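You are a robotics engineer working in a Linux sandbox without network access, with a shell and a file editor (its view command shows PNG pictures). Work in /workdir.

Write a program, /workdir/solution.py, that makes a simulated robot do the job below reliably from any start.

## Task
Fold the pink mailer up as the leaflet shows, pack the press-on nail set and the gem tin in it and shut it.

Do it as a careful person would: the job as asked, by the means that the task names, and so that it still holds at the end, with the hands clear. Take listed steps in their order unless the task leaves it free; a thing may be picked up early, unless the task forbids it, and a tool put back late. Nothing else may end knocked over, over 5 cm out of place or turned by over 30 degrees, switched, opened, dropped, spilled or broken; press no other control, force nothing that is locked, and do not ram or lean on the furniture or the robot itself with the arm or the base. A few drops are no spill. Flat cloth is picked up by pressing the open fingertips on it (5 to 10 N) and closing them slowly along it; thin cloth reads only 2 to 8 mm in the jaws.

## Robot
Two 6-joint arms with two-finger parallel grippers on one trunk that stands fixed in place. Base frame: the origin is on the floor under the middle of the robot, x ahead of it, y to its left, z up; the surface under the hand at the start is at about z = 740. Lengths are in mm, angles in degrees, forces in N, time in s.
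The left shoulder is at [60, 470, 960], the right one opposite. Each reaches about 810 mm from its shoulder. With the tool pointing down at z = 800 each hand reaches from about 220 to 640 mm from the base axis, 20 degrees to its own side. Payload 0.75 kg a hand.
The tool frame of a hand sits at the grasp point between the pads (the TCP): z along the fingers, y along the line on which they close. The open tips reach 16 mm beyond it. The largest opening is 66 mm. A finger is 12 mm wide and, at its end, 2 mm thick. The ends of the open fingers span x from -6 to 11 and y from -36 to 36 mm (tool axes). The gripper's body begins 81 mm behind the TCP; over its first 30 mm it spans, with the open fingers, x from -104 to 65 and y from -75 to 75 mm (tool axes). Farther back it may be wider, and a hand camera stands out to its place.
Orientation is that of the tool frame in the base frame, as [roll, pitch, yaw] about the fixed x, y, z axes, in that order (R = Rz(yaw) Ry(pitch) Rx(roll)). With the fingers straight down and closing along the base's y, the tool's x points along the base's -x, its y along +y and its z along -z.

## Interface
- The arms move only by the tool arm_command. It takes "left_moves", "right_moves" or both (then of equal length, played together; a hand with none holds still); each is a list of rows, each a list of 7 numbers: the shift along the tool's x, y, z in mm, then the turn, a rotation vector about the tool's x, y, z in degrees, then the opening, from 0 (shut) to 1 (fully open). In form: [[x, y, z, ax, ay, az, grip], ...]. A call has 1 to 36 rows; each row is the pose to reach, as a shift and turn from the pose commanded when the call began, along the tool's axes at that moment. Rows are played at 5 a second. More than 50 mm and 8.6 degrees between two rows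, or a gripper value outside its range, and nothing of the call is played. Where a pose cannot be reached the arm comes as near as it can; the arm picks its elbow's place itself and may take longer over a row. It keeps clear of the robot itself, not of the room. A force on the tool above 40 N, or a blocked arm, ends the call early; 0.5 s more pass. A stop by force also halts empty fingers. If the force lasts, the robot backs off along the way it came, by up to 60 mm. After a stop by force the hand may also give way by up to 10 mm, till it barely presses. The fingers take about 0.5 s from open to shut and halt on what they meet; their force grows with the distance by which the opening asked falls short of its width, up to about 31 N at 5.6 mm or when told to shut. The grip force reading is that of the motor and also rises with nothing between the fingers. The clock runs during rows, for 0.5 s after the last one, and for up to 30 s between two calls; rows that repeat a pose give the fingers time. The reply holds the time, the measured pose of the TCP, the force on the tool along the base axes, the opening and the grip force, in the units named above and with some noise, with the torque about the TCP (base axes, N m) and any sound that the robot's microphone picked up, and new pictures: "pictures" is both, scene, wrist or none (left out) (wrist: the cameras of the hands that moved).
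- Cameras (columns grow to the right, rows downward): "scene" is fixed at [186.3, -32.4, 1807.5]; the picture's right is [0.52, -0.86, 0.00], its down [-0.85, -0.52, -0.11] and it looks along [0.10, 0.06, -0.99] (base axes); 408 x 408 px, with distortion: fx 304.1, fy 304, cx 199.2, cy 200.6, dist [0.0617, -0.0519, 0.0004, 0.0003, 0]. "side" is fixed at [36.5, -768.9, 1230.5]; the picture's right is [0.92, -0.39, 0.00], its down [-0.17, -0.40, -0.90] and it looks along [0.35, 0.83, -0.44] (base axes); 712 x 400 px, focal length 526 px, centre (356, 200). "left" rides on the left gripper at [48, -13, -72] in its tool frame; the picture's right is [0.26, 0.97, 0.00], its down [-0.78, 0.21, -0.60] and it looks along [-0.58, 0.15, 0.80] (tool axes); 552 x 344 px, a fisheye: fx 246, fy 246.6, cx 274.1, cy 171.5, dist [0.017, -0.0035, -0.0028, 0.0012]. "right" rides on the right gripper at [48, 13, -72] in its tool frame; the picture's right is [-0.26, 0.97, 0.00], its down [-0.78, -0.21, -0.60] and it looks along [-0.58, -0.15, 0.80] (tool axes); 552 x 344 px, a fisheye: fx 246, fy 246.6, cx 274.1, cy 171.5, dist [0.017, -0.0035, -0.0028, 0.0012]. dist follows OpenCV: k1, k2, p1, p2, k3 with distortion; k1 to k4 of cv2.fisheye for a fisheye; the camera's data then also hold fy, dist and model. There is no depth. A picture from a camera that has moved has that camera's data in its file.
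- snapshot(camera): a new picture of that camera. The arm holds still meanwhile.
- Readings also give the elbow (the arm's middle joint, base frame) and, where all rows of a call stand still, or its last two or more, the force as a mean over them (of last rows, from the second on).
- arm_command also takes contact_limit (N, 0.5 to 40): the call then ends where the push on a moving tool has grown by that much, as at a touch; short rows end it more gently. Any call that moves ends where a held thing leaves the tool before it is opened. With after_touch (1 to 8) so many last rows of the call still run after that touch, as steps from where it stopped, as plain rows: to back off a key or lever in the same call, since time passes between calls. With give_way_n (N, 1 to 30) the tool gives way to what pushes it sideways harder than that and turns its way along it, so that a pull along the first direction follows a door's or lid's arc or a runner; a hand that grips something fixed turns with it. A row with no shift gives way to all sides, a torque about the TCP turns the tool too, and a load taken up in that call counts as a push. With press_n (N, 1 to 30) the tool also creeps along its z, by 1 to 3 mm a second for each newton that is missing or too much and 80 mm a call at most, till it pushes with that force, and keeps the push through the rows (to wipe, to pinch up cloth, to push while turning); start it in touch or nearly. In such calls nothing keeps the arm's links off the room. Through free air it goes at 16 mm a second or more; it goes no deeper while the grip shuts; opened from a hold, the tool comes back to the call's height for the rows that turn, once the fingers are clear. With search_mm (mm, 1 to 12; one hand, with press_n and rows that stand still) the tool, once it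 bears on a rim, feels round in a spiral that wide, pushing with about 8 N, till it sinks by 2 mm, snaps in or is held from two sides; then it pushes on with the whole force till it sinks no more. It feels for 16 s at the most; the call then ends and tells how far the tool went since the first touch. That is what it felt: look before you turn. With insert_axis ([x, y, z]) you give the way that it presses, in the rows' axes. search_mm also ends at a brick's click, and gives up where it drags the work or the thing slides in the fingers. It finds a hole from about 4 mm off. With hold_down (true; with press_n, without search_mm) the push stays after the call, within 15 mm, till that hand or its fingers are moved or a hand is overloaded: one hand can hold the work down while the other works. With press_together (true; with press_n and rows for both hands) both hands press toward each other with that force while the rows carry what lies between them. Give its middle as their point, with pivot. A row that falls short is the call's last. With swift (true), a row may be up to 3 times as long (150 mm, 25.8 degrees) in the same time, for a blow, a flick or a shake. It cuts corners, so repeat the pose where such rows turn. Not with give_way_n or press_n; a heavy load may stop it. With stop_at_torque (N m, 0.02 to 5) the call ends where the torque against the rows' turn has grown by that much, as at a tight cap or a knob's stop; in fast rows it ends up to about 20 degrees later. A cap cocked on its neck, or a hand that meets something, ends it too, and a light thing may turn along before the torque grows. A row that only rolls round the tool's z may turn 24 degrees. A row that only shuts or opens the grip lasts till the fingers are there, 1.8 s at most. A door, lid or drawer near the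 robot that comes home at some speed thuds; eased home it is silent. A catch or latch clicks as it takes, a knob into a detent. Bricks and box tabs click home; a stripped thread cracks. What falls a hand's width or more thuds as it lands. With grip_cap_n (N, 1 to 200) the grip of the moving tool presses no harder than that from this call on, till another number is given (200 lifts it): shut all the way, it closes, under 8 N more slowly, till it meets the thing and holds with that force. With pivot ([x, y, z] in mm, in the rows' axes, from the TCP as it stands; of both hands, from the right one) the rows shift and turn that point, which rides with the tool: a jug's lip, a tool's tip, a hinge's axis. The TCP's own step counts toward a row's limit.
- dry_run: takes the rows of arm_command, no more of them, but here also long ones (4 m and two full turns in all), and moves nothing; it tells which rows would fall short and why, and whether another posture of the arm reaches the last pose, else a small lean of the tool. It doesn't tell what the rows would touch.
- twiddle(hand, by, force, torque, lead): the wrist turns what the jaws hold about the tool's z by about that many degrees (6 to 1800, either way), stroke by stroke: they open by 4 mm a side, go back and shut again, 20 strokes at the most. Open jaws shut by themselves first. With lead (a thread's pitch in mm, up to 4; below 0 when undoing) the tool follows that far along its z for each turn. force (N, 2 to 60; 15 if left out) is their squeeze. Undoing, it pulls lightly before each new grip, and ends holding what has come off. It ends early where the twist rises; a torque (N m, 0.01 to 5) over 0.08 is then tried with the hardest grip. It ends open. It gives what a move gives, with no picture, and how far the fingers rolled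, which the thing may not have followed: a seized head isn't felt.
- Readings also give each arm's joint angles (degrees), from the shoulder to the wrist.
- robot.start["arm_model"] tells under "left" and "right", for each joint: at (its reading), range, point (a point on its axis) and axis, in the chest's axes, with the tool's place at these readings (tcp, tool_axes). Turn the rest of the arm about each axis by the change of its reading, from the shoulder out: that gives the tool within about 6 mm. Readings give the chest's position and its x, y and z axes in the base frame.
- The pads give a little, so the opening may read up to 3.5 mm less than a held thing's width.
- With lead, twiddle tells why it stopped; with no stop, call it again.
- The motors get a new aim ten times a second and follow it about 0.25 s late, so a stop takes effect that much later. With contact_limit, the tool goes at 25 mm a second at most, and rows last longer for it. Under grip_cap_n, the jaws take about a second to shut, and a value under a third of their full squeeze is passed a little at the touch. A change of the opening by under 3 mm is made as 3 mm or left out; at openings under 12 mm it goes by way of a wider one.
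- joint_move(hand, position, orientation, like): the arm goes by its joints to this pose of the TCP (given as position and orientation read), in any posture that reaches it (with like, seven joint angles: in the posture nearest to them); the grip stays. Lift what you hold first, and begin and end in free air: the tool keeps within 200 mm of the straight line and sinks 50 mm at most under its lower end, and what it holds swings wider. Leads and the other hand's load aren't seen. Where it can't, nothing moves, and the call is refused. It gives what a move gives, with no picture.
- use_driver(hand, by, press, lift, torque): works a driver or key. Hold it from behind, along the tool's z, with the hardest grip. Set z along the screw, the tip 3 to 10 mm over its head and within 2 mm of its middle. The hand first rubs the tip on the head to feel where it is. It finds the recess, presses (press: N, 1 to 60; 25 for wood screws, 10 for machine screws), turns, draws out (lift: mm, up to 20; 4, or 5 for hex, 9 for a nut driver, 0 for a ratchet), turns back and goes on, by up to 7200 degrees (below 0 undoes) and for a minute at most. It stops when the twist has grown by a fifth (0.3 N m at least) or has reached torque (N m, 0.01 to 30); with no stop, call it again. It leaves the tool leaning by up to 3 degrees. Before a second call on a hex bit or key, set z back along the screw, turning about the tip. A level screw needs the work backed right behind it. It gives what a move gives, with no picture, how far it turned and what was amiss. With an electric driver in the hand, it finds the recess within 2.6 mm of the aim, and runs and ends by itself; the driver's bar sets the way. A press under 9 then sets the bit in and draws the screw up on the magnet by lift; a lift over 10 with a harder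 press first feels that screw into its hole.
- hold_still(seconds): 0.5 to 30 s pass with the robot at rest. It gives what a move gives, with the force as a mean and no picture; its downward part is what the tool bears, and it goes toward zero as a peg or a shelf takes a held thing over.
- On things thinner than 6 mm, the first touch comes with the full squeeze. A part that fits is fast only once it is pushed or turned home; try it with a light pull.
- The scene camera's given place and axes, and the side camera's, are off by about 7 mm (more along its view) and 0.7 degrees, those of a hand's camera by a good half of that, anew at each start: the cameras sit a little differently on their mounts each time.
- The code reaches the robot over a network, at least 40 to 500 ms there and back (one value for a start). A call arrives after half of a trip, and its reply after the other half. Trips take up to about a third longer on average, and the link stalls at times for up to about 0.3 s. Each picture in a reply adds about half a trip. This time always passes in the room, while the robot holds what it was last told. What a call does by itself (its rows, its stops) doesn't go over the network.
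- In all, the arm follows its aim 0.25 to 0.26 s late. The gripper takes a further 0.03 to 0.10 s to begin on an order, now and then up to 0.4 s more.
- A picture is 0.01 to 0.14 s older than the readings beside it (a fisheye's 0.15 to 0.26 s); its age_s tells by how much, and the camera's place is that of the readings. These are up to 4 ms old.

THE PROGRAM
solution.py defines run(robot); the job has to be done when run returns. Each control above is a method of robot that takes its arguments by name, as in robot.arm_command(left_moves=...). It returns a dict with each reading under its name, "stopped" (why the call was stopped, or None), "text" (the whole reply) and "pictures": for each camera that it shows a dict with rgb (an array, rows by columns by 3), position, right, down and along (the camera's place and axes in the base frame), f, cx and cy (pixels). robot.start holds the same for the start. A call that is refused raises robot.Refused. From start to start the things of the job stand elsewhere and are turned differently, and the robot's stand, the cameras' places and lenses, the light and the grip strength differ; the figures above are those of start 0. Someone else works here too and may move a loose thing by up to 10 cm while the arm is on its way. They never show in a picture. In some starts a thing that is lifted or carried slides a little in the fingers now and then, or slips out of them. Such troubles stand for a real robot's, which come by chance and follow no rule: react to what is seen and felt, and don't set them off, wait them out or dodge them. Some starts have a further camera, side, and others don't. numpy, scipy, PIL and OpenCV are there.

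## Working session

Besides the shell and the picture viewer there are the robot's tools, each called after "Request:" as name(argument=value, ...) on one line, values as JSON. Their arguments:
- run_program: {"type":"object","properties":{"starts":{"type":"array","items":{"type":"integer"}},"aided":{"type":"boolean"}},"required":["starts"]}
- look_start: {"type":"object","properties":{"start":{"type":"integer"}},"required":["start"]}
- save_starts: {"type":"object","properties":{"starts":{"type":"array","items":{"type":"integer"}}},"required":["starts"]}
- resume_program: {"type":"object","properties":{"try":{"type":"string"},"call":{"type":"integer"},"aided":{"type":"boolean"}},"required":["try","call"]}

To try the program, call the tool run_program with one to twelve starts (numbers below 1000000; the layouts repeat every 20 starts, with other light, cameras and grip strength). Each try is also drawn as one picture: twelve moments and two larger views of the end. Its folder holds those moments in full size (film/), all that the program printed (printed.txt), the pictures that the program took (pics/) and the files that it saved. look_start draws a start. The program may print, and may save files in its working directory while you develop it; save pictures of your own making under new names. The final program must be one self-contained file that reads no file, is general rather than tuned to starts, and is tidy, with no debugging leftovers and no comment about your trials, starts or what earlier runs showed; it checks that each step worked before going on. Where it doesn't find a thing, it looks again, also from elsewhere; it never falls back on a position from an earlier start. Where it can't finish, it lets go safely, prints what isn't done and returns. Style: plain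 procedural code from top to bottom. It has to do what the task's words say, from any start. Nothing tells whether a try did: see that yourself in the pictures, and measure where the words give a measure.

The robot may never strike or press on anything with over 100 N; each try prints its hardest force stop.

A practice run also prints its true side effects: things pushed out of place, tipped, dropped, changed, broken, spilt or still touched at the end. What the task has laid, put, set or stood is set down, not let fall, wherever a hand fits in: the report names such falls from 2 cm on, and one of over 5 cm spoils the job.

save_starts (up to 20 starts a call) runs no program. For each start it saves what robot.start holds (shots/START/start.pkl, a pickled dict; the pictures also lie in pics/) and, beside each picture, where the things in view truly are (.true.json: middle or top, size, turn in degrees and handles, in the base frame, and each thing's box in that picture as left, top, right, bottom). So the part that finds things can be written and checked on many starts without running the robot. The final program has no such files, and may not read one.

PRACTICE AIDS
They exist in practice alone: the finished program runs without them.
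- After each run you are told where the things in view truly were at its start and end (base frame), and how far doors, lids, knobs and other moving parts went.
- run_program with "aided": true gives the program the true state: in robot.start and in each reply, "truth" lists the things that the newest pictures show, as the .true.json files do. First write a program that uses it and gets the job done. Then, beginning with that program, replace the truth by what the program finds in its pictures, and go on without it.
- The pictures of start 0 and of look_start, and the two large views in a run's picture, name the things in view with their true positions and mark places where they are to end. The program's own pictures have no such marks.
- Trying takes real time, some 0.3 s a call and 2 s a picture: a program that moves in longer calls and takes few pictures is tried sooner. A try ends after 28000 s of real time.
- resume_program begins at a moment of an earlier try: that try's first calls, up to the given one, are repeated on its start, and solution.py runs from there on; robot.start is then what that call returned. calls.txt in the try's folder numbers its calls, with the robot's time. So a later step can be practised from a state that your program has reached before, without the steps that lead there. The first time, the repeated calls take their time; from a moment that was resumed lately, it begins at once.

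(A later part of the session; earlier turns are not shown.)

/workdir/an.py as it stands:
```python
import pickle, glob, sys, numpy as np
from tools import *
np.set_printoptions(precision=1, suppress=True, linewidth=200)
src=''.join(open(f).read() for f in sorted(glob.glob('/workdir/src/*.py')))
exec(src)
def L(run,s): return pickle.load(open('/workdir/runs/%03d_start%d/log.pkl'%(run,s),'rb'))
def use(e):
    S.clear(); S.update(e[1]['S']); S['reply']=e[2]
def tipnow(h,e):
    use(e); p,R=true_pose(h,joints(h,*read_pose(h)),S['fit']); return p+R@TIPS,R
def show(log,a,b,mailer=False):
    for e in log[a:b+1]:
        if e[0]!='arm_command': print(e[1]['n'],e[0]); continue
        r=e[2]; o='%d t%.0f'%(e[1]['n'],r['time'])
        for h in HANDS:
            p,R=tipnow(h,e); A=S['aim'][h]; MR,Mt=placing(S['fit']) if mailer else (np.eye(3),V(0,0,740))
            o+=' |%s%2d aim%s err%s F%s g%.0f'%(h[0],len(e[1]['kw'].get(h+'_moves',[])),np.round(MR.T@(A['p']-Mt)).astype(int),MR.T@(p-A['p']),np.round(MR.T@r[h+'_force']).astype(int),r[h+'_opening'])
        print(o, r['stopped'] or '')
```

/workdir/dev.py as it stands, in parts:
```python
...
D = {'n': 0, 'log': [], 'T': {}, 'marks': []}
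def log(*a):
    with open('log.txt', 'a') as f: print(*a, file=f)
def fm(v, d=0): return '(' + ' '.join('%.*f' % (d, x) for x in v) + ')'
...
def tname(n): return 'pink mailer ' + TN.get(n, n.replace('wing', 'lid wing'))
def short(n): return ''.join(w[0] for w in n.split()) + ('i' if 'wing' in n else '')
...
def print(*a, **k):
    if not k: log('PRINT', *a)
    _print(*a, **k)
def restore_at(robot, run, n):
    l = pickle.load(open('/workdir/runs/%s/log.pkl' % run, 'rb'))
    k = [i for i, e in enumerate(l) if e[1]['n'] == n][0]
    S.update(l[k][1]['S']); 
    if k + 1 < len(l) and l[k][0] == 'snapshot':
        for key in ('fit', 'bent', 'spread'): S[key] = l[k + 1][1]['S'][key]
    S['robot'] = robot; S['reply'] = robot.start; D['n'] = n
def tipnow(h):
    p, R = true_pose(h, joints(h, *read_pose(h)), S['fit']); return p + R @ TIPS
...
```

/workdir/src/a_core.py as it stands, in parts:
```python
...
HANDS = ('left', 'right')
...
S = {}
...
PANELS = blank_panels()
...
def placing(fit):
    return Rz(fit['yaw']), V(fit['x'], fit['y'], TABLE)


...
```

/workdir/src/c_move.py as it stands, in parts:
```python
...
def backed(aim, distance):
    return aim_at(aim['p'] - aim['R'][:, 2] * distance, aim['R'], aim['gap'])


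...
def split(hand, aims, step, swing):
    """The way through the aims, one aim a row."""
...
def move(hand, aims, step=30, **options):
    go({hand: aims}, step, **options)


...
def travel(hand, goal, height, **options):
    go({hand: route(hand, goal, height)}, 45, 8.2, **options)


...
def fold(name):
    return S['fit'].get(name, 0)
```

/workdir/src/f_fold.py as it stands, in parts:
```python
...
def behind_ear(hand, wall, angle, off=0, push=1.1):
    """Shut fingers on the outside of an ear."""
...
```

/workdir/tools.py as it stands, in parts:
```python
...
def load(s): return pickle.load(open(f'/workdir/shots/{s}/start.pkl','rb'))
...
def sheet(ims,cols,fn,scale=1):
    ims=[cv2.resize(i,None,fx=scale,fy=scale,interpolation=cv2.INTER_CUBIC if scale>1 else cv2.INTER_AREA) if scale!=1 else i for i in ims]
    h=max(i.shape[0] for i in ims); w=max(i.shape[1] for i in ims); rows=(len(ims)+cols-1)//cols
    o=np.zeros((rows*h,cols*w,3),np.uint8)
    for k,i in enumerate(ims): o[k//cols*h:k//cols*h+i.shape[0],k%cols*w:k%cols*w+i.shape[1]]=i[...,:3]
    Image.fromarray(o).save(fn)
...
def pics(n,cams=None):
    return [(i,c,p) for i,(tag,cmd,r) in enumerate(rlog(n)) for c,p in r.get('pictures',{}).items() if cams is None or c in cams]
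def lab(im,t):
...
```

```bash
cd /workdir && ./lg 053 item; ls runs/053_start11 runs/053_start11/film | head -50
```

```text
== 053_start11
0 ## lay_out  t=0
26 cal (351 -51 34)e(-4.4 3.1 0.3)
51 see slr (351 -51 34)e(-4.4 3.1 0.4) d0.01
58 see slr (373 -21 -0)e(-5.1 3.1 -0.3) d0.02
65 see slr (385 -15 -7)e(-4.4 2.7 0.7) d0.02
103 cal (387 -17 -7)e(-1.8 0.8 0.6)
103 ## start_creases right t=246
108 see sl (388 -17 -7)e(-2.5 1.1 0.6) d0.01
119 see sl (389 -15 -9)e(-2.0 1.3 0.3) f=-0/1 b=15/15 d0.01
125 see sr (389 -15 -9)e(-1.7 1.9 0.4) d0.01
135 see sl (393 -10 -6)e(-2.3 1.3 0.6) f=9/9 b=16/16 d0.01
136 ## raise_front left t=337
141 see sl (393 -10 -6)e(-2.2 1.3 0.6) d0.01
149 see sl (394 -10 -7)e(-2.3 0.9 0.1) f=79/78 lfe=-9/-10 rfe=-10/-10 d0.01
155 see sl (394 -11 -8)e(-3.3 1.3 0.3) f=85/84 lfe=-14/-15 rfe=-17/-15 d0.01
156 ## raise_back right t=404
161 see sr (395 -10 -8)e(-2.4 1.9 0.3) d0.00
168 see sr (396 -9 -7)e(-2.0 1.3 0.3) b=40/41 l=5/4 d0.00
175 see sr (396 -9 -7)e(-1.8 1.7 0.4) d0.00
183 see sr (396 -10 -7)e(-1.8 1.4 -0.1) f=80/79 b=79/79 lbe=-10/-9 rbe=-8/-9 d0.00
191 see sr (394 -10 -7)e(-2.6 1.5 0.7) f=69/68 b=85/85 lbe=-17/-11 rbe=-11/-11 d0.01
192 ## drag [390.   0.   0.] t=497
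199 see slr (392 -1 -1)e(-2.9 1.6 0.5) d0.01
199 ## fold_ears left t=512
204 see sl (392 -1 -2)e(-3.3 1.5 0.4) d0.01
213 see sl (369 3 8)e(-2.1 1.0 -0.2) b=83/85 lbe=89/3 d0.02
220 see sl (389 -1 0)e(-3.1 1.1 0.1) f=85/84 lfe=89/6 lbe=89/3 d0.01
221 ## fold_ears right t=583
226 see sr (390 -1 0)e(-2.1 1.3 0.1) lfe=89/6 lbe=89/3 d0.01
235 see sr (364 -6 -11)e(-1.3 0.8 0.3) b=84/85 lfe=89/6 lbe=89/3 rbe=89/3 d0.05
237 SHORT right hand  row 3 (row 3: the arm would meet the robot's body; short by 10.0 mm and
243 see sr (363 -5 -10)e(-3.4 1.6 -0.1) f=71/69 lfe=89/6 lbe=88/3 rfe=89/81 rbe=89/3 d0.01
244 ## stand_upright right t=655
249 see sr (364 -5 -10)e(-2.4 1.7 -0.3) lfe=89/6 lbe=88/3 rfe=89/81 rbe=89/3 d0.01
256 see sr (364 -5 -10)e(-2.4 1.5 -0.3) b=85/85 lfe=89/6 lbe=88/3 rfe=89/81 rbe=89/3 d0.01
263 see sr (364 -6 -10)e(-2.5 1.5 -0.3) b=85/85 lfe=89/6 lbe=88/3 rfe=89/81 rbe=89/3 d0.01
270 see sr (364 -6 -10)e(-2.4 1.4 -0.3) b=85/85 lfe=89/6 lbe=88/3 rfe=89/81 rbe=89/3 d0.01
277 see sr (364 -6 -10)e(-2.2 1.4 -0.3) b=85/85 lfe=89/6 lbe=88/2 rfe=89/81 rbe=89/3 d0.01
PRINT The job is not finished: the back wall does not stand square.
== 053_start5
0 ## lay_out  t=0
26 cal (386 -35 -53)e(3.7 1.5 -0.1)
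47 see slr (386 -36 -53)e(4.0 1.4 -0.1) d0.01
54 see slr (386 19 0)e(4.1 1.4 0.0) d0.01
61 see slr (387 15 8)e(4.1 1.4 -0.0) d0.02
101 cal (385 13 8)e(1.7 -1.0 -0.1)
101 ## start_creases left t=249
106 see sr (385 13 8)e(1.7 -1.2 -0.0) d0.02
117 see sr (385 12 8)e(1.3 -0.9 -0.6) f=-0/1 b=16/16 d0.01
123 see sl (385 12 8)e(1.4 -0.8 -0.6) d0.00
133 see sr (386 8 7)e(1.3 -1.2 -0.5) f=9/10 b=17/16 d0.01
134 ## raise_front right t=342
139 see sr (387 7 7)e(2.0 -1.2 -0.5) d0.01
147 see sr (388 8 8)e(0.7 -1.1 -0.6) f=82/81 lfe=-18/-16 rfe=-25/-16 d0.00
149 STOP row 28 (right hand): the force at 40 N 
157 see slr (412 7 17)e(3.1 -0.1 0.0) TILT16 b=-0/16 lfe=-13/-19 rfe=-25/-19 d0.07
162 see sr (412 0 17)e(0.9 -1.6 -0.0) rfe=-23/-19 d0.01
163 ## raise_back left t=424
168 see sl (413 4 17)e(2.1 -1.1 -0.0) rfe=-23/-19 d0.01
175 see sl (414 3 16)e(1.6 -1.6 0.1) b=41/42 l=2/2 rfe=-23/-19 d0.00
182 see sl (414 4 16)e(1.1 -0.9 -0.6) rfe=-23/-19 d0.00
186 STOP row 8 (left hand): the force at 47 N 
194 LOST slr (414 4 16)e(51.1 -2.9 -18.6) b=40/92 lbe=0/-7 rfe=-23/-19 rbe=0/-7 d0.54
198 LOST slr (414 4 16)e(51.1 -2.9 -18.6) b=40/92 lbe=0/-7 rfe=-23/-19 rbe=0/-7 d0.59
202 LOST slr (414 4 16)e(51.1 -2.9 -18.6) b=40/92 lbe=0/-7 rfe=-23/-19 rbe=0/-7 d0.51
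PRINT The job is not finished: the mailer is not to be seen.
runs/053_start11:
calls.txt
film
film.png
log.pkl
log.txt
marks.pkl
pics
printed.txt
solution.py

runs/053_start11/film:
00_0s.png
01_64s.png
02_92s.png
03_138s.png
04_206s.png
05_307s.png
06_400s.png
07_494s.png
08_559s.png
09_630s.png
10_675s.png
11_726s.png
```

View /workdir/runs/053_start11/film.png

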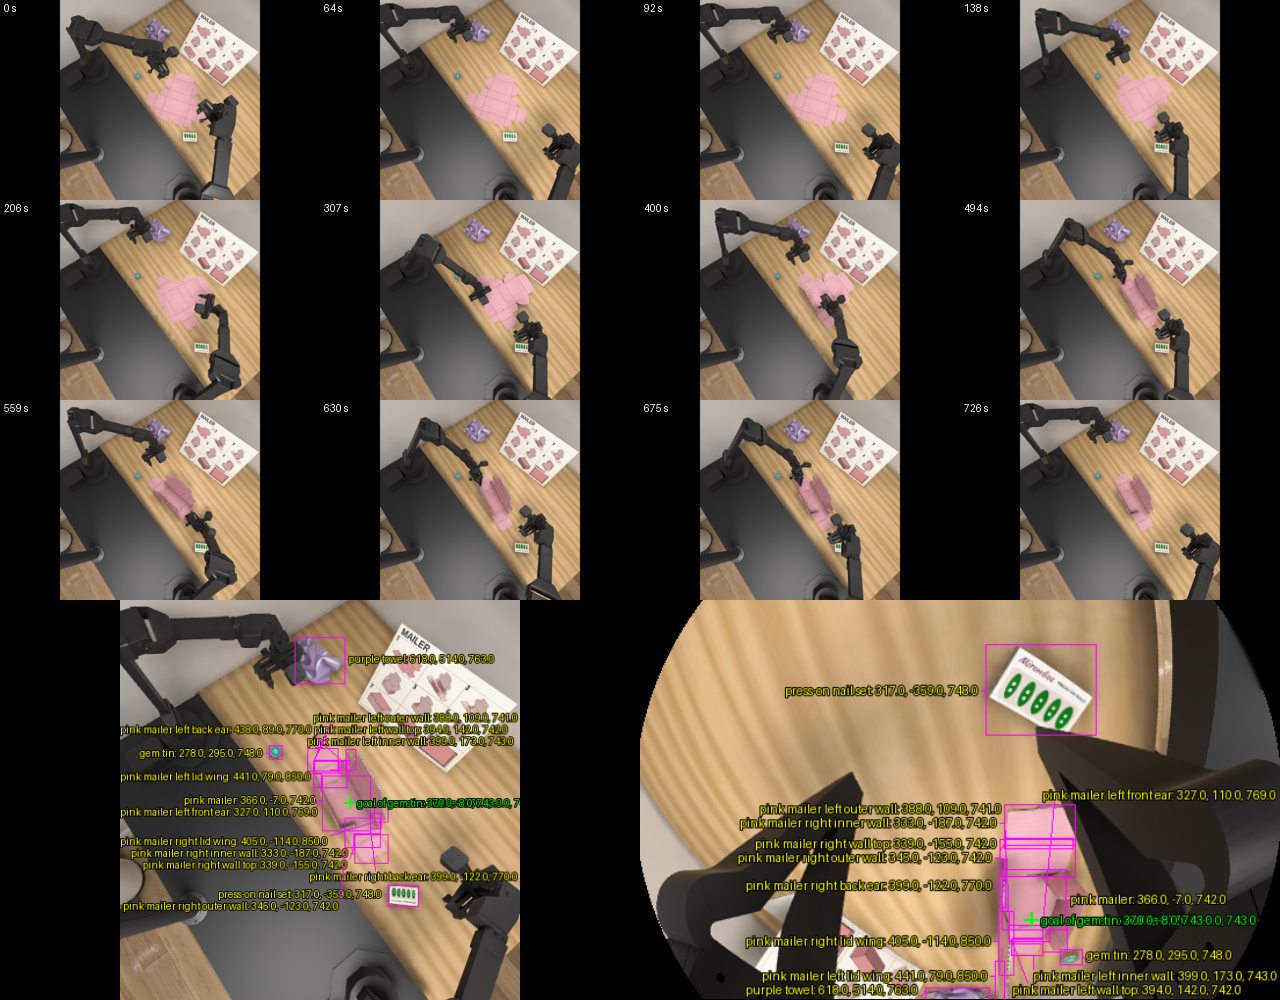

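```bash
cd /workdir && cat > t1.py <<'E'
from an import *
l=L(53,11)
show(l,137,156,True)
show(l,176,243,True)
E
python3 t1.py | cut -c1-200
```

```text
137 t340 |l 0 aim[  7 234 135] err[-0.2  1.5  3. ] F[-7  2  0] g66 |r 9 aim[ 15 -32  26] err[-2.   0.2 -1.1] F[2 1 3] g0 
138 t342 |l 0 aim[  7 234 135] err[0.1 1.4 3.1] F[-6  2  1] g66 |r11 aim[ 15 -32   4] err[-3.1 -1.5 -3.4] F[ 0 -1 22] g0 
139 t344 |l 5 aim[  0 240 135] err[-0.3  0.5  1.2] F[ 9 -4 -2] g66 |r 0 aim[ 15 -32   4] err[-3.1 -1.5 -3.3] F[ 1 -2 21] g0 
140 snapshot
141 snapshot
142 t352 |l36 aim[-91  30  10] err[-0.6  0.2 34.1] F[ 3 -1  3] g66 |r 0 aim[ 15 -32   4] err[-3.1 -1.5 -3.3] F[ 0 -1 21] g0 
143 t353 |l 1 aim[-91  30  10] err[-1.4 -0.7  1.1] F[ 2 -3  3] g66 |r 0 aim[ 15 -32   4] err[-3.1 -1.5 -3.3] F[ 1 -1 22] g0 
144 t361 |l36 aim[14 45 20] err[-12.1  -1.4  22.8] F[-10   6   5] g46 |r36 aim[ 15 -32   4] err[-3.1 -1.6 -3.3] F[ 0 -2 21] g0 
145 t363 |l 8 aim[14 45 20] err[-4.3 -8.  12.4] F[-18  12  24] g41 |r 8 aim[ 15 -32   4] err[-2.7 -1.7 -3.5] F[ 6  2 20] g0 
146 t367 |l18 aim[-44  36 102] err[-2.6  1.4 -2.7] F[-1  1 -5] g66 |r18 aim[ 15 -32   4] err[-3.1 -1.8 -3.2] F[ 1  1 20] g0 
147 t375 |l33 aim[  0 240 135] err[-2.5  0.9 -0.3] F[ 9 -4  0] g66 |r 0 aim[ 15 -32   4] err[-3.1 -1.8 -3.2] F[ 2  1 20] g0 
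148 snapshot
149 snapshot
150 t383 |l34 aim[-47  36  52] err[0.2 1.  1.5] F[ 2 -1  3] g66 |r 0 aim[ 14 -32   4] err[-3.1 -1.8 -3.2] F[ 2  0 20] g0 
151 t389 |l28 aim[14 45 18] err[-1.2  1.5 13.3] F[-21  15  30] g40 |r28 aim[ 14 -32   4] err[-2.2 -2.7 -3.5] F[ 5  2 21] g0 
152 t393 |l18 aim[-44  36 102] err[-1.1  3.1 -1.9] F[ 0  2 -6] g66 |r18 aim[ 14 -32   4] err[-2.5 -2.7 -3.3] F[-1 -4 24] g0 
153 t400 |l33 aim[  0 240 135] err[-2.1 -0.9 -0.5] F[10 -4 -2] g66 |r 0 aim[ 14 -32   4] err[-2.5 -2.7 -3.3] F[-1 -3 23] g0 
154 snapshot
155 snapshot
156 t404 |l 0 aim[ -3 241 135] err[-2.4 -0.7 -0.5] F[ 9 -4 -2] g66 |r12 aim[ 15 -91 104] err[-1.4 -1.2 -3.2] F[ 7  8 -4] g0 
176 t454 |l 0 aim[-22 137   4] err[ 1.   0.8 -2.7] F[-3  3 23] g0 |r12 aim[ 197 -143   93] err[0.3 0.6 1. ] F[-7 -2  4] g0 
177 t455 |l 0 aim[-22 137   4] err[ 1.1  0.8 -2.7] F[-3  2 24] g0 |r 6 aim[197 -58  93] err[-1.6  1.1 -2.3] F[-12  -7   4] g0 
178 t462 |l 0 aim[-22 137   4] err[ 1.2  0.7 -2.7] F[-3  3 24] g0 |r33 aim[  3 -50  49] err[-3.5  4.   2.6] F[-6 -6  7] g0 
179 t465 |l 0 aim[-22 137   4] err[ 1.4  0.9 -2.9] F[-2  2 23] g0 |r 8 aim[ -8 -50  26] err[ 0.7  4.2 14.2] F[ 8 -2 29] g0 
180 t470 |l 0 aim[-22 137   4] err[ 1.2  0.6 -2.7] F[-3  3 24] g0 |r23 aim[ 109 -158  162] err[-2.4 -0.8 -2. ] F[ 9  4 -4] g0 
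181 t473 |l 0 aim[-22 137   4] err[ 1.2  0.6 -2.7] F[-3  3 23] g0 |r13 aim[   0 -240  135] err[-0.4  0.9 -0.8] F[ 6  5 -2] g66 
182 snapshot
183 snapshot
184 t477 |l 0 aim[-23 137   4] err[ 1.2  0.6 -2.7] F[-4  2 23] g0 |r13 aim[ 108 -143  163] err[-2.1  2.   0.5] F[-9 -4  2] g0 
185 t479 |l 0 aim[-23 137   4] err[ 1.2  0.6 -2.7] F[-4  2 23] g0 |r 6 aim[108 -58 163] err[-1.2  1.9 -0.3] F[-9 -7  2] g0 
186 t484 |l 0 aim[-23 137   4] err[ 1.2  0.5 -2.7] F[-3  4 23] g0 |r21 aim[  3 -50  49] err[-4.8  1.4  0. ] F[-5 -6  6] g0 
187 t486 |l 0 aim[-23 137   4] err[ 1.5  0.6 -2.8] F[-3  3 23] g0 |r 8 aim[ -9 -50  23] err[ 0.8  2.  14.4] F[ 3 -6 29] g0 
188 t491 |l 0 aim[-23 137   4] err[ 1.3  0.4 -2.7] F[-3  3 23] g0 |r23 aim[ 109 -158  162] err[-0.8 -0.2 -2.2] F[ 8  3 -5] g0 
189 t494 |l 0 aim[-23 137   4] err[ 1.4  0.4 -2.7] F[-3  3 23] g0 |r12 aim[   0 -240  135] err[-0.3  1.2  1.9] F[ 7  4 -2] g66 
190 snapshot
191 snapshot
192 t497 |l10 aim[-32 197  64] err[-1.1 -1.9  1. ] F[ 9 -1 -6] g0 |r 0 aim[   2 -240  135] err[-0.6  1.2  2. ] F[ 6  3 -3] g66 
193 t502 |l19 aim[  0 175  25] err[-4.1 -1.9  0.1] F[-3  1  5] g0 |r19 aim[   0 -175   25] err[ 0.3 -0.1  0.7] F[ 0 -1  5] g0 
194 t504 |l 8 aim[  0 175   3] err[-4.2 -2.3 -1.3] F[-5  2  9] g0 |r 8 aim[   0 -175    3] err[-0.7 -1.1 -1.7] F[-3 -3  9] g0 
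195 t508 |l15 aim[-28 182  25] err[-1.3 -3.1  1.4] F[ 6 -3 -6] g0 |r15 aim[  17 -165   25] err[1.7 3.  1.6] F[ 4  3 -6] g0 
196 t512 |l19 aim[  0 240 135] err[-2.2 -0.1  0.1] F[-1  1 -5] g66 |r19 aim[   0 -240  135] err[-1.3  0.   1. ] F[ 0 -1 -5] g66 
197 snapshot
198 snapshot
199 snapshot
200 t518 |l 0 aim[ -8 241 135] err[-1.6 -0.7  1.9] F[ 1 -1 -4] g66 |r20 aim[ -32 -136   26] err[-5.8 -0.3 -2.2] F[-5 -3  5] g0 
201 t520 |l 0 aim[ -8 241 135] err[-0.8 -1.   2.4] F[ 1 -1 -3] g66 |r11 aim[ -22 -136    4] err[ 0.9 -1.  -3.4] F[-3 -3 22] g0 
202 t522 |l 5 aim[  0 240 135] err[-3.3 -0.5 -0.9] F[-8  3  0] g66 |r 0 aim[ -22 -136    4] err[ 1.  -1.  -3.4] F[-3 -3 22] g0 
203 snapshot
204 snapshot
205 t530 |l36 aim[ 98 140  51] err[-46.1  76.6  61.2] F[-5  2  2] g31 |r 0 aim[ -21 -136    4] err[ 1.  -0.9 -3.3] F[-4 -4 21] g0 
206 t537 |l31 aim[ 98 140  51] err[-3.1 -4.3  1.2] F[-11   4   4] g0 |r 0 aim[ -21 -136    4] err[ 1.1 -0.8 -3.3] F[-2 -2 21] g0 
207 t538 |l 3 aim[ 92 103  26] err[-2.1 -4.   0.8] F[-12   5   5] g0 |r 0 aim[ -21 -136    4] err[ 1.1 -0.8 -3.3] F[-2 -1 22] g0 
208 t543 |l21 aim[39 51 31] err[ 9.9 10.  -0.8] F[-5 10  6] g0 |r 0 aim[ -21 -136    4] err[ 0.7  0.1 -3. ] F[-4 -2 21] g0 
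209 t546 |l 9 aim[ 14 146  66] err[-0.3 -1.4  0.3] F[ 6 -2 -7] g0 |r 0 aim[ -21 -136    4] err[-0.   1.  -3.1] F[-3 -1 19] g0 
210 t554 |l36 aim[  0 240 135] err[  3.6 -16.5 -12.4] F[-3  1 -4] g40 |r 0 aim[ -21 -136    4] err[ 0.1  1.  -3.2] F[-4 -3 19] g0 
211 t559 |l23 aim[  0 240 135] err[0.6 0.1 0. ] F[ 9 -3 -1] g65 |r 0 aim[ -21 -136    4] err[ 0.1  1.  -3.2] F[-3 -1 19] g0 
212 snapshot
213 snapshot
214 t565 |l24 aim[-96 142  54] err[-0.7 -0.9  3.6] F[-3  5  5] g0 |r 0 aim[ -21 -138    4] err[ 0.3  0.9 -3.2] F[-3  0 20] g0 
215 t567 |l 3 aim[-98 106  26] err[ 0.2 -1.1  2.1] F[-3  4  6] g0 |r 0 aim[ -21 -138    4] err[ 0.3  0.9 -3.2] F[-4  0 20] g0 
216 t572 |l22 aim[-40  51  31] err[-5.4 -1.7  1.9] F[-6  8  4] g0 |r 0 aim[ -21 -138    4] err[ 2.5 -1.  -3.2] F[-4 -2 19] g0 
217 t574 |l 8 aim[-15 145  70] err[ 0.7 -2.9  2.1] F[ 4 -4 -7] g0 |r 0 aim[ -21 -138    4] err[ 2.6 -1.  -3.2] F[-3 -2 19] g0 
218 t579 |l25 aim[  0 240 135] err[-0.5 -0.8  1.7] F[ 7 -6 -1] g66 |r 0 aim[ -21 -138    4] err[ 2.7 -1.1 -3.2] F[-3 -1 20] g0 
219 snapshot
220 snapshot
221 t583 |l 0 aim[-52 242 135] err[-0.9 -0.6  1.5] F[ 7 -3  0] g66 |r10 aim[ -33 -196   64] err[-1.3  0.9  1.6] F[ 6  4 -6] g0 
222 t587 |l20 aim[-32 136  26] err[-6.4  2.2 -1.2] F[-4  5  5] g0 |r 0 aim[ -33 -196   64] err[-2.4 -0.2  1.7] F[ 4  3 -5] g0 
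223 t590 |l11 aim[-22 136   4] err[-0.3  0.2 -2.9] F[-4  3 21] g0 |r 0 aim[ -33 -196   64] err[-2.5 -0.4  1.8] F[ 4  3 -5] g0 
224 t594 |l 0 aim[-22 136   4] err[-0.2  0.2 -2.9] F[-5  4 21] g0 |r18 aim[   0 -240  135] err[-1.3  0.6  0.5] F[ 0  0 -5] g66 
225 snapshot
226 snapshot
227 t602 |l 0 aim[-23 136   4] err[-0.1  0.2 -3. ] F[-4  4 21] g0 |r36 aim[  99 -139   51] err[-44.8 -76.1  60.1] F[-8 -2  1] g30 
228 t609 |l 0 aim[-23 136   4] err[-0.1  0.2 -3. ] F[-5  4 21] g0 |r29 aim[  99 -139   51] err[-0.1  4.2 -0. ] F[-8 -3  4] g0 
229 t610 |l 0 aim[-23 136   4] err[-0.1  0.2 -3. ] F[-5  4 22] g0 |r 3 aim[  92 -102   26] err[-0.6  3.1 -0.7] F[-8 -5  4] g0 
230 t615 |l 0 aim[-23 136   4] err[-0.8 -0.9 -2.5] F[-3  3 22] g0 |r21 aim[ 39 -51  31] err[ 11.8 -11.1  -1.7] F[ -4 -10   5] g0 
231 t617 |l 0 aim[-23 136   4] err[-1.5 -2.1 -2.8] F[-4  1 20] g0 |r 9 aim[  14 -146   66] err[-0.   1.   0.3] F[ 5  4 -6] g0 
232 t626 |l 0 aim[-23 136   4] err[-1.4 -2.2 -2.8] F[-4  1 20] g0 |r36 aim[   0 -240  135] err[  3.4  15.4 -12.2] F[-1  0 -5] g42 
233 t630 |l 0 aim[-23 136   4] err[-1.4 -2.2 -2.8] F[-3  0 20] g0 |r21 aim[   0 -240  135] err[-0.6 -0.4  0.3] F[ 9  4 -2] g64 
234 snapshot
235 snapshot
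236 t636 |l 0 aim[-23 139   4] err[-0.8 -2.4 -2.8] F[-4 -1 20] g0 |r20 aim[ -95 -142   54] err[1.2 2.7 1.7] F[-2 -4  6] g0 
237 t638 |l 0 aim[-23 139   4] err[-0.8 -2.4 -2.8] F[-3  1 20] g0 |r 3 aim[ -96 -107   26] err[ 2.2 -5.3  7.6] F[-1 -5  5] g0 
238 t642 |l 0 aim[-23 139   4] err[-0.7 -2.3 -2.8] F[-4  0 20] g0 |r22 aim[-38 -51  31] err[-4.3  1.3 -1.2] F[-3 -6  4] g0 
239 t645 |l 0 aim[-23 139   4] err[-0.7 -2.3 -2.8] F[-3  0 19] g0 |r 9 aim[ -13 -145   68] err[-3.4  1.4 -1.3] F[ 3  5 -7] g0 
240 t651 |l 0 aim[-23 139   4] err[-0.6 -2.3 -2.8] F[-3  0 20] g0 |r27 aim[   3 -240  135] err[-1.5  0.4 -1.8] F[ 6  5 -2] g66 
241 joint_move
242 snapshot
243 snapshot
```

```bash
cd /workdir && for r in 036 037 038; do echo == $r; cut -c1-230 runs/${r}_start18/log.txt | tail -28; done
```

```text
== 036
89 f158 L(-10 42 28)e(-2 -3 7)F(-13 7 18) | fw=154 bw=16 lfe=-53 rfe=-53 | (387 -6 741) -96.0 
92 f164 L(-6 42 21)e(-1 -3 5)F(-10 4 17) | fw=161 bw=16 lfe=-76 rfe=-76 | (387 -6 741) -96.0 
95 rest L(-81 38 41)e(-2 3 -3)F(6 -7 -4) | fw=93 bw=16 lfe=-39 rfe=-39 | (387 -6 741) -96.0 
100 hold L(-12 28 4)e(-0 1 0)F(5 -4 21) R(14 -165 104)e(-0 -5 0)F(3 3 -2) | fw=90 bw=16 lfe=-39 rfe=-39 | (388 -5 741) -97.0 
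106 w104 R(26 -65 165)e(12 -8 -3)F(11 5 -4) | fw=90 bw=92 l=15 lfe=-39 rfe=-39 | (388 -4 741) -95.0 
109 back R(196 -61 95)e(2 -3 -1)F(-13 -6 3) | fw=90 bw=44 l=3 lfe=-39 rfe=-39 | (388 -4 741) -95.0 
113 hold L(-19 135 4)e(-0 0 -0)F(-3 2 22) R(194 -69 94)e(3 -4 -2)F(-6 -3 2) | fw=90 bw=44 l=3 lfe=-39 rfe=-39 | (389 -5 742) -95.0 
116 b110 R(4 -59 161)e(3 -4 -3)F(10 5 -4) | fw=90 bw=103 l=8 lfe=-39 rfe=-39 | (389 -5 743) -96.0 1
120 b138 R(16 -52 41)e(5 -2 -0)F(-3 -6 4) | fw=90 bw=136 l=4 lfe=-39 lbe=-3 rfe=-39 rbe=-2 | (389 -5 742) -95.0 
123 b148 R(19 -53 35)e(11 -3 3)F(3 -1 12) | fw=90 bw=141 l=4 lfe=-39 lbe=-9 rfe=-39 rbe=-8 | (389 -5 741) -95.0 
126 b156 R(18 -53 31)e(13 -3 6)F(7 1 15) | fw=90 bw=145 l=4 lfe=-39 lbe=-19 rfe=-39 rbe=-19 | (389 -5 741) -95.0 
129 b163 R(17 -53 29)e(14 -3 10)F(6 -2 21) | fw=90 bw=149 lfe=-39 lbe=-28 rfe=-39 rbe=-28 | (389 -5 741) -96.0 
134 rest R(125 -63 155)e(2 -5 -1)F(-10 -5 1) | fw=90 bw=115 l=3 lfe=-39 lbe=-12 rfe=-39 rbe=-12 | (387 -5 742) -96.0 
== 037
113 hold L(-16 135 4)e(4 -0 0)F(-1 2 22) R(196 -66 94)e(3 -4 -2)F(-6 -3 1) | fw=90 bw=44 l=3 lfe=-39 rfe=-39 | (388 -4 742) -96.0 
116 b110 R(4 -59 160)e(3 -4 -4)F(8 6 -4) | fw=90 bw=104 l=8 lfe=-39 rfe=-39 | (388 -4 743) -96.0 1
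119 b138 R(4 -49 51)e(1 1 2)F(-5 -6 7) | fw=90 bw=138 l=6 lfe=-39 lbe=-4 rfe=-39 rbe=-4 | (388 -4 741) -96.0 
122 b146 R(2 -49 45)e(2 1 6)F(7 -0 16) | fw=90 bw=145 l=8 lfe=-39 lbe=-18 rfe=-39 rbe=-18 | (388 -4 741) -96.0 
125 b153 R(-1 -49 40)e(3 1 7)F(9 0 24) | fw=89 bw=150 lfe=-39 lbe=-31 rfe=-39 rbe=-31 | (388 -4 741) -96.0 
128 b160 R(-4 -50 36)e(4 0 10)F(5 -4 27) | fw=80 bw=156 l=-7 lfe=-39 lbe=-51 rfe=-39 rbe=-51 | (388 -4 741) -96.0 
134 rest R(117 -150 205)e(1 -4 -4)F(9 5 -3) | fw=80 bw=93 lfe=-39 lbe=-32 rfe=-39 rbe=-32 | (388 -4 742) -96.0 
139 back ear 30 R(43 -117 29)e(1 -1 -2)F(7 2 -6) | fw=80 bw=93 lfe=-39 lbe=-32 rfe=-39 rbe=24 | (388 -4 742) -96.0 
141 back ear 110 R(18 -80 31)e(4 -2 1)F(-4 -4 1) | fw=80 bw=86 lfe=-39 lbe=-32 rfe=-39 rbe=104 | (388 -4 742) -96.0 
143 back ear 165 R(39 -54 31)e(5 -2 -0)F(-4 -7 5) | fw=80 bw=78 lfe=-39 lbe=-32 rfe=-39 rbe=161 | (388 -4 742) -96.0 
148 left R(12 -147 62)e(3 -1 -1)F(4 4 -7) | fw=80 bw=78 lfe=-39 lbe=-32 rfe=-39 rbe=89 | (388 -4 742) -96.0 
153 front ear 30 R(-51 -119 30)e(3 -1 0)F(-3 -2 -4) | fw=98 bw=78 lfe=-39 lbe=-32 rfe=7 rbe=89 | (388 -4 742) -96.0 
155 front ear 110 R(-22 -86 33)e(-4 -3 -3)F(-9 -14 7) | fw=106 bw=78 lfe=-39 lbe=-32 row=-5 rwt=2 rfe=22 rbe=89 | (406 -1 743) -89.0 1
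157 front ear 165 R(-33 -54 31)e(-1 -2 -2)F(-3 -8 3) | fw=93 bw=80 lfe=-39 lbe=-32 rfe=5 rbe=89 | (412 1 742) -87.0 
162 left R(-21 -123 89)e(4 -2 -2)F(5 6 -4) | fw=93 bw=80 lfe=-39 lbe=-32 rfe=5 rbe=89 | (412 1 742) -87.0 
== 038
152 front ear 30 R(-45 -118 31)e(4 -1 1)F(-3 -3 -0) | fw=92 bw=78 lfe=-39 lbe=-32 rfe=24 rbe=89 | (388 -4 742) -96.0 
154 front ear 110 R(-16 -80 36)e(4 -2 0)F(-4 -6 5) | fw=86 bw=78 lfe=-39 lbe=-32 rfe=104 rbe=89 | (388 -4 742) -96.0 
156 front ear 165 R(-38 -53 32)e(3 -2 1)F(-3 -5 3) | fw=80 bw=78 lfe=-39 lbe=-32 rfe=160 rbe=89 | (388 -4 742) -96.0 
161 left R(-13 -149 72)e(3 -3 2)F(4 4 -7) | fw=80 bw=78 lfe=-39 lbe=-32 rfe=89 rbe=89 | (388 -4 742) -96.0 
165 hold L(-19 135 128)e(0 -0 4)F(2 -1 -4) R(-18 -138 4)e(4 -2 0)F(-5 -5 26) | fw=80 bw=78 lfe=-39 lbe=-32 rfe=89 rbe=89 | (388 -4 742) -96.0 
170 back ear 30 L(45 114 28)e(-4 -2 -3)F(9 -1 -6) | fw=80 bw=68 l=-2 lfe=-39 lbe=26 rfe=89 rbe=89 | (388 -4 742) -96.0 
172 back ear 110 L(20 79 35)e(-1 2 -2)F(5 -1 -6) | fw=80 bw=84 l=-2 lfe=-39 lbe=101 rfe=89 rbe=89 | (388 -4 742) -96.0 
174 back ear 165 L(43 51 33)e(1 1 0)F(-6 5 5) | fw=80 bw=69 l=-2 lfe=-39 lbe=156 rfe=89 rbe=89 | (388 -4 742) -96.0 
179 left L(15 145 68)e(-1 -1 -1)F(6 -2 -7) | fw=80 bw=69 l=-2 lfe=-39 lbe=86 rfe=89 rbe=89 | (388 -4 742) -96.0 
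183 front ear 30 L(-50 115 34)e(-1 -3 4)F(-6 0 3) | fw=91 bw=69 l=-2 lfe=17 lbe=86 rfe=89 rbe=89 | (388 -4 742) -96.0 
185 front ear 110 L(-19 78 37)e(1 0 2)F(-6 5 4) | fw=86 bw=69 l=-2 lfe=103 lbe=86 rfe=89 rbe=89 | (388 -4 742) -96.0 
187 front ear 165 L(-42 50 34)e(-1 -1 2)F(-7 4 4) | fw=74 bw=69 l=-2 lfe=163 lbe=86 rfe=89 rbe=89 | (388 -4 742) -96.0 
192 left L(-18 144 70)e(-2 -2 0)F(6 -3 -6) | fw=74 bw=69 l=-2 lfe=91 lbe=86 rfe=89 rbe=89 | (388 -4 742) -96.0 
```

```bash
cd /workdir && cat >> dev.py <<'E'
def see(tag='', *cams):
    for c in cams or ('scene',):
        try: S['robot'].snapshot(camera=c)
        except Exception: pass
    T = D['T']; m = T['pink mailer']; MR, Mt = placing(S['fit'])
    o = ' '.join('%s=%.0f' % (short(n), T[tname(n)]['now']) for n in PANELS if tname(n) in T and n != 'floor' and abs(T[tname(n)]['now']) > 1.5)
    log(D['n'], tag, *['%s%s e%s F%s' % (h[0].upper(), fm(MR.T @ (tipnow(h) - Mt)), fm(MR.T @ (tipnow(h) - S['aim'][h]['p'])), fm(MR.T @ S['reply'][h + '_force'])) for h in D.get('hands', HANDS)], '|', o, '|', fm(m['centre']), m['yaw'] + 90, m['tilt'] or '')
E
cat > x2.py <<'E'
def main(robot):
    restore_at(robot,'053_start11',204); hand='left'; wall='back'; name='left back ear'
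    D['hands']=[hand]
    first = max(-40, fold(name) - 3)
    start = behind_ear(hand, wall, first, 8, 0)
    travel(hand, backed(start, 45), 90)
    move(hand, [start], 15); see('start','scene',hand)
    for a in (0,15,30,45,60,90):
        move(hand, [behind_ear(hand, wall, a)]); see('a%d'%a,'scene',hand)
E
./mk x2.py; python3 -c "
import json
for s in (11,5,18):
    d=json.load(open('/workdir/shots/%d/pics/000_scene.true.json'%s))
    d=d if isinstance(d,list) else d['things']
    print([t for t in d if t['name'] in ('pink mailer','pink mailer left back ear')])
"
```

```text
[{'name': 'pink mailer', 'centre': [355.0, -54.0, 741.0], 'size': [176.0, 103.0, 3.0], 'yaw': -56.0, 'tilt': 0, 'foot_top_z': [740.0, 743.0], 'box': [207, 197, 265, 241]}, {'name': 'pink mailer left back ear', 'centre': [361.0, 79.0, 741.0], 'handles': [[348.0, 91.0, 741.0]], 'moves': 'turns', 'axis': [0.83, 0.56, 0.0], 'pivot': [375.0, 62.0, 741.0], 'now': 0.0, 'shut_open': [90.0, 0.0], 'box': [205, 181, 222, 197]}]
[{'name': 'pink mailer', 'centre': [382.0, -37.0, 741.0], 'size': [176.0, 103.0, 3.0], 'yaw': -143.0, 'tilt': 0, 'foot_top_z': [740.0, 743.0], 'box': [193, 151, 246, 207]}]
[{'name': 'pink mailer', 'centre': [347.0, 48.0, 741.0], 'size': [176.0, 103.0, 3.0], 'yaw': -82.0, 'tilt': 0, 'foot_top_z': [740.0, 743.0], 'box': [168, 175, 235, 222]}, {'name': 'pink mailer left back ear', 'centre': [410.0, 166.0, 741.0], 'handles': [[404.0, 182.0, 741.0]], 'moves': 'turns', 'axis': [0.99, 0.14, 0.0], 'pivot': [416.0, 144.0, 741.0], 'now': 0.0, 'shut_open': [90.0, 0.0], 'box': [166, 158, 185, 175]}]
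```

Request:
resume_program(try="053_start11", call=204, aided=true)

```text
start 11: the program ran to its end; ended at 545 s after 23 calls; force stops 0; side effects: order box right side is still touched; order box left back ear is still touched; picture: runs/054_start11/film.png
truly, at the start (base frame, mm): pink mailer middle [355.0, -54.0, 741.0], turned -56.0 degrees; press-on nail set middle [300.0, -265.0, 748.0], turned 140.0 degrees; pink mailer inside top [358.0, -52.0, 743.0], turned -56.0 degrees; gem tin middle [278.0, 295.0, 748.0], turned -71.0 degrees; pink mailer left back ear middle [361.0, 79.0, 741.0], turned to 0.0 degrees (shut 90.0, open 0.0); pink mailer left inner wall middle [252.0, 97.0, 741.0], turned to -0.0 degrees (shut 90.0, open 0.0); pink mailer left wall top middle [270.0, 70.0, 741.0], turned to -0.0 degrees (shut 90.0, open 0.0); pink mailer left outer wall middle [289.0, 43.0, 741.0], turned to -0.0 degrees (shut 90.0, open 0.0); pink mailer left lid wing middle [433.0, 117.0, 741.0], turned to 0.0 degrees (shut 90.0, open 0.0); pink mailer right front ear middle [349.0, -188.0, 741.0], turned to -0.0 degrees (shut 90.0, open 0.0); pink mailer right outer wall middle [421.0, -152.0, 741.0], turned to -0.0 degrees (shut 90.0, open 0.0); pink mailer right wall top middle [440.0, -179.0, 741.0], turned to -0.0 degrees (shut 90.0, open 0.0); pink mailer right inner wall middle [458.0, -206.0, 741.0], turned to -0.0 degrees (shut 90.0, open 0.0); pink mailer back wall middle [422.0, -9.0, 741.0], turned to -0.0 degrees (shut 90.0, open 0.0); pink mailer left front ear middle [229.0, -10.0, 741.0], turned to -0.0 degrees (shut 90.0, open 0.0); pink mailer front wall middle [288.0, -100.0, 741.0], turned to 0.0 degrees (shut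 90.0, open 0.0)
truly, at the end (base frame, mm): pink mailer middle [380.0, 1.0, 743.0], turned -86.0 degrees; press-on nail set middle [317.0, -359.0, 748.0], turned 137.0 degrees; pink mailer inside top [384.0, 1.0, 745.0], turned -86.0 degrees; gem tin middle [278.0, 295.0, 748.0], turned -71.0 degrees; pink mailer left back ear middle [407.0, 109.0, 769.0], turned to 13.1 degrees (shut 90.0, open 0.0); pink mailer right wall top middle [391.0, -150.0, 741.0], turned to 0.5 degrees (shut 90.0, open 0.0); pink mailer right outer wall middle [388.0, -117.0, 741.0], turned to 1.0 degrees (shut 90.0, open 0.0); pink mailer right inner wall middle [393.0, -182.0, 742.0], turned to 0.0 degrees (shut 90.0, open 0.0); pink mailer left outer wall middle [371.0, 118.0, 743.0], turned to -3.9 degrees (shut 90.0, open 0.0); pink mailer right front ear middle [322.0, -111.0, 766.0], turned to -14.6 degrees (shut 90.0, open 0.0); pink mailer left lid wing middle [378.0, 97.0, 844.0], turned to -0.2 degrees (shut 90.0, open 0.0); pink mailer right back ear middle [432.0, -103.0, 769.0], turned to -11.4 degrees (shut 90.0, open 0.0); pink mailer left wall top middle [368.0, 151.0, 742.0], turned to 1.9 degrees (shut 90.0, open 0.0); pink mailer back wall middle [419.0, 3.0, 770.0], turned to 113.0 degrees (shut 90.0, open 0.0); pink mailer right lid wing middle [393.0, -99.0, 840.0], turned to -0.0 degrees (shut 90.0, open 0.0); pink mailer left inner wall middle [366.0, 183.0, 742.0], turned to 1.2 degrees (shut 90.0, open 0.0)
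truly, parts that move: pink mailer left back ear turns from 90 (shut) to 0 (open) degrees: 0 at the start, -25.3 to 17.8 on the way, 13.1 at the end; pink mailer left inner wall turns from 90 (shut) to 0 (open) degrees: -0 at the start, -0 to 1.2 on the way, 1.2 at the end; pink mailer left wall top turns from 90 (shut) to 0 (open) degrees: -0 at the start, -0.1 to 1.9 on the way, 1.9 at the end; pink mailer left outer wall turns from 90 (shut) to 0 (open) degrees: -0 at the start, -3.9 to 2.9 on the way, -3.9 at the end; pink mailer left lid wing turns from 90 (shut) to 0 (open) degrees: 0 at the start, -0.2 to 0 on the way, -0.2 at the end; pink mailer right front ear turns from 90 (shut) to 0 (open) degrees: -0 at the start, -35.1 to -0 on the way, -14.6 at the end; pink mailer right outer wall turns from 90 (shut) to 0 (open) degrees: -0 at the start, -0.1 to 3 on the way, 1 at the end; pink mailer right wall top turns from 90 (shut) to 0 (open) degrees: -0 at the start, -0.1 to 0.5 on the way, 0.5 at the end
```

```bash
cd /workdir && cat runs/054_start11/log.txt; ls runs/054_start11/pics; cat tools.py | head -60
```

```text
209 start L(90 99 27) e(-2 -4 1) F(-10 5 4) | f=68 b=83 lbe=-11 rfe=-15 rbe=-11 | (395 -3 742) -2.0 
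212 a0 L(68 106 26) e(-3 -5 -1) F(11 -3 -7) | f=68 b=83 lbe=2 rfe=-15 rbe=-11 | (395 -3 742) -2.0 
215 a15 L(57 111 29) e(-3 -5 1) F(11 -3 -7) | f=68 b=83 lfe=-15 lbe=11 rfe=-15 rbe=-11 | (395 -3 742) -2.0 
218 a30 L(47 114 33) e(-0 -3 2) F(10 -2 -6) | f=68 b=83 lfe=-15 lbe=18 rfe=-15 rbe=-11 | (395 -3 742) -2.0 
221 a45 L(40 114 36) e(4 -1 5) F(11 -3 -6) | f=68 b=83 lfe=-15 lbe=18 low=-3 lwt=2 rfe=-15 rbe=-11 | (394 -3 743) -1.0 1
224 a60 L(30 107 38) e(3 -2 5) F(10 -3 -6) | f=68 b=83 lfe=-15 lbe=18 low=-4 lwt=2 rfe=-15 rbe=-11 | (387 -1 743) 2.0 1
227 a90 L(23 90 37) e(5 0 3) F(8 -1 -5) | f=68 b=113 lfe=-15 lbe=13 low=-4 lwt=2 rfe=-15 rbe=-11 | (380 1 743) 4.0 1
243_left.json
243_left.png
248_scene.json
248_scene.png
249_left.json
249_left.png
251_scene.json
251_scene.png
252_left.json
252_left.png
254_scene.json
254_scene.png
255_left.json
255_left.png
257_scene.json
257_scene.png
258_left.json
258_left.png
260_scene.json
260_scene.png
261_left.json
261_left.png
263_scene.json
263_scene.png
264_left.json
264_left.png
266_scene.json
266_scene.png
267_left.json
267_left.png
import pickle, json, numpy as np, cv2
from PIL import Image
def load(s): return pickle.load(open(f'/workdir/shots/{s}/start.pkl','rb'))
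def truth(s):
    import glob
    T={}
    for f in glob.glob(f'/workdir/shots/{s}/pics/*.true.json'):
        for t in json.load(open(f))['things']: T[t['name']]=t
    return T
def project(p, X):
    X=np.asarray(X,float); R=np.array([p['right'],p['down'],p['along']]); q=(X-np.array(p['position']))@R.T
    fx=p['f']; fy=p.get('fy',fx); m=p.get('model')
    if m=='fisheye':
        r=np.hypot(q[...,0],q[...,1]); th=np.arctan2(r,q[...,2]); k=p['dist']; t2=th*th
        s=th*(1+t2*(k[0]+t2*(k[1]+t2*(k[2]+t2*k[3]))))/np.maximum(r,1e-9)
        x,y=q[...,0]*s,q[...,1]*s
    else:
        x,y=q[...,0]/q[...,2],q[...,1]/q[...,2]
        if m=='radial':
            k1,k2,p1,p2,k3=p['dist']; r2=x*x+y*y; g=1+r2*(k1+r2*(k2+r2*k3))
            x,y=x*g+2*p1*x*y+p2*(r2+2*x*x), y*g+p1*(r2+2*y*y)+2*p2*x*y
    return np.stack([fx*x+p['cx'],fy*y+p['cy']],-1)
def rays(p,uv):
    uv=np.asarray(uv,float); fx=p['f']; fy=p.get('fy',fx); m=p.get('model')
    x=(uv[...,0]-p['cx'])/fx; y=(uv[...,1]-p['cy'])/fy
    if m=='fisheye':
        d=np.hypot(x,y); th=d.copy(); k=p['dist']
        for _ in range(8): t2=th*th; th=d/(1+t2*(k[0]+t2*(k[1]+t2*(k[2]+t2*k[3]))))
        s=np.sin(th)/np.maximum(d,1e-9); v=np.stack([x*s,y*s,np.cos(th)],-1)
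    else:
        if m=='radial':
            k1,k2,p1,p2,k3=p['dist']; x0,y0=x,y
            for _ in range(8):
                r2=x*x+y*y; g=1+r2*(k1+r2*(k2+r2*k3))
                x,y=(x0-2*p1*x*y-p2*(r2+2*x*x))/g,(y0-p1*(r2+2*y*y)-2*p2*x*y)/g
        v=np.stack([x,y,np.ones_like(x)],-1); v/=np.linalg.norm(v,axis=-1,keepdims=True)
    return v@np.array([p['right'],p['down'],p['along']])
def onplane(p,uv,z=740):
    d=rays(p,uv); o=np.array(p['position']); return o+d*((z-o[2])/d[...,2])[...,None]
def rect(p,xr,yr,z=742,res=1.0,M=None):
    xs=np.arange(xr[1],xr[0],-res); ys=np.arange(yr[1],yr[0],-res)
    X=np.stack(list(np.meshgrid(xs,ys,indexing='ij'))+[np.full((len(xs),len(ys)),z,float)],-1)
    if M is not None: X=X@M[0].T+M[1]
    uv=project(p,X).astype(np.float32)
    return cv2.remap(p['rgb'],uv[...,0],uv[...,1],cv2.INTER_CUBIC)
def mframe(T):
    m=T['pink mailer']; a=np.radians(m['yaw']+90)
    if 'pink mailer left inner wall' in T and 'pink mailer right inner wall' in T:
        v=np.array(T['pink mailer left inner wall']['handles'][0])-np.array(T['pink mailer right inner wall']['handles'][0]); a=np.arctan2(v[1],v[0])-np.pi/2
    return np.array([[np.cos(a),-np.sin(a),0],[np.sin(a),np.cos(a),0],[0,0,1]]), np.array([m['centre'][0],m['centre'][1],0.])
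def sheet(ims,cols,fn,scale=1):
    ims=[cv2.resize(i,None,fx=scale,fy=scale,interpolation=cv2.INTER_CUBIC if scale>1 else cv2.INTER_AREA) if scale!=1 else i for i in ims]
    h=max(i.shape[0] for i in ims); w=max(i.shape[1] for i in ims); rows=(len(ims)+cols-1)//cols
    o=np.zeros((rows*h,cols*w,3),np.uint8)
    for k,i in enumerate(ims): o[k//cols*h:k//cols*h+i.shape[0],k%cols*w:k%cols*w+i.shape[1]]=i[...,:3]
    Image.fromarray(o).save(fn)
import glob
def rundir(n): return glob.glob('/workdir/runs/%03d_*'%n)[0]
def rlog(n): return pickle.load(open(rundir(n)+'/log.pkl','rb'))
def pics(n,cams=None):
```

```bash
cd /workdir && cat > pv.py <<'E'
import sys,glob
from tools import *
# pv.py run cam first last cols scale [x0 y0 x1 y1]
run,cam,a,b,cols,scale=sys.argv[1],sys.argv[2],int(sys.argv[3]),int(sys.argv[4]),int(sys.argv[5]),float(sys.argv[6])
d=glob.glob('/workdir/runs/%s*'%run)[0]
l=pickle.load(open(d+'/log.pkl','rb')); ims=[]
for e in l:
    if a<=e[1]['n']<=b:
        for c,p in (e[2].get('pictures') or {}).items():
            if c in cam.split(','):
                im=p['rgb'].copy()
                if len(sys.argv)>7: x0,y0,x1,y1=map(int,sys.argv[7:11]); im=im[y0:y1,x0:x1].copy()
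                im=cv2.resize(im,None,fx=scale,fy=scale,interpolation=cv2.INTER_CUBIC if scale>1 else cv2.INTER_AREA)
                cv2.putText(im,str(e[1]['n']),(3,14),0,0.5,(255,255,0),1); ims.append(im)
sheet(ims,cols,'/workdir/t.png')
E
python3 pv.py 054 left 208 230 3 0.8
```

```text
(no output)
```

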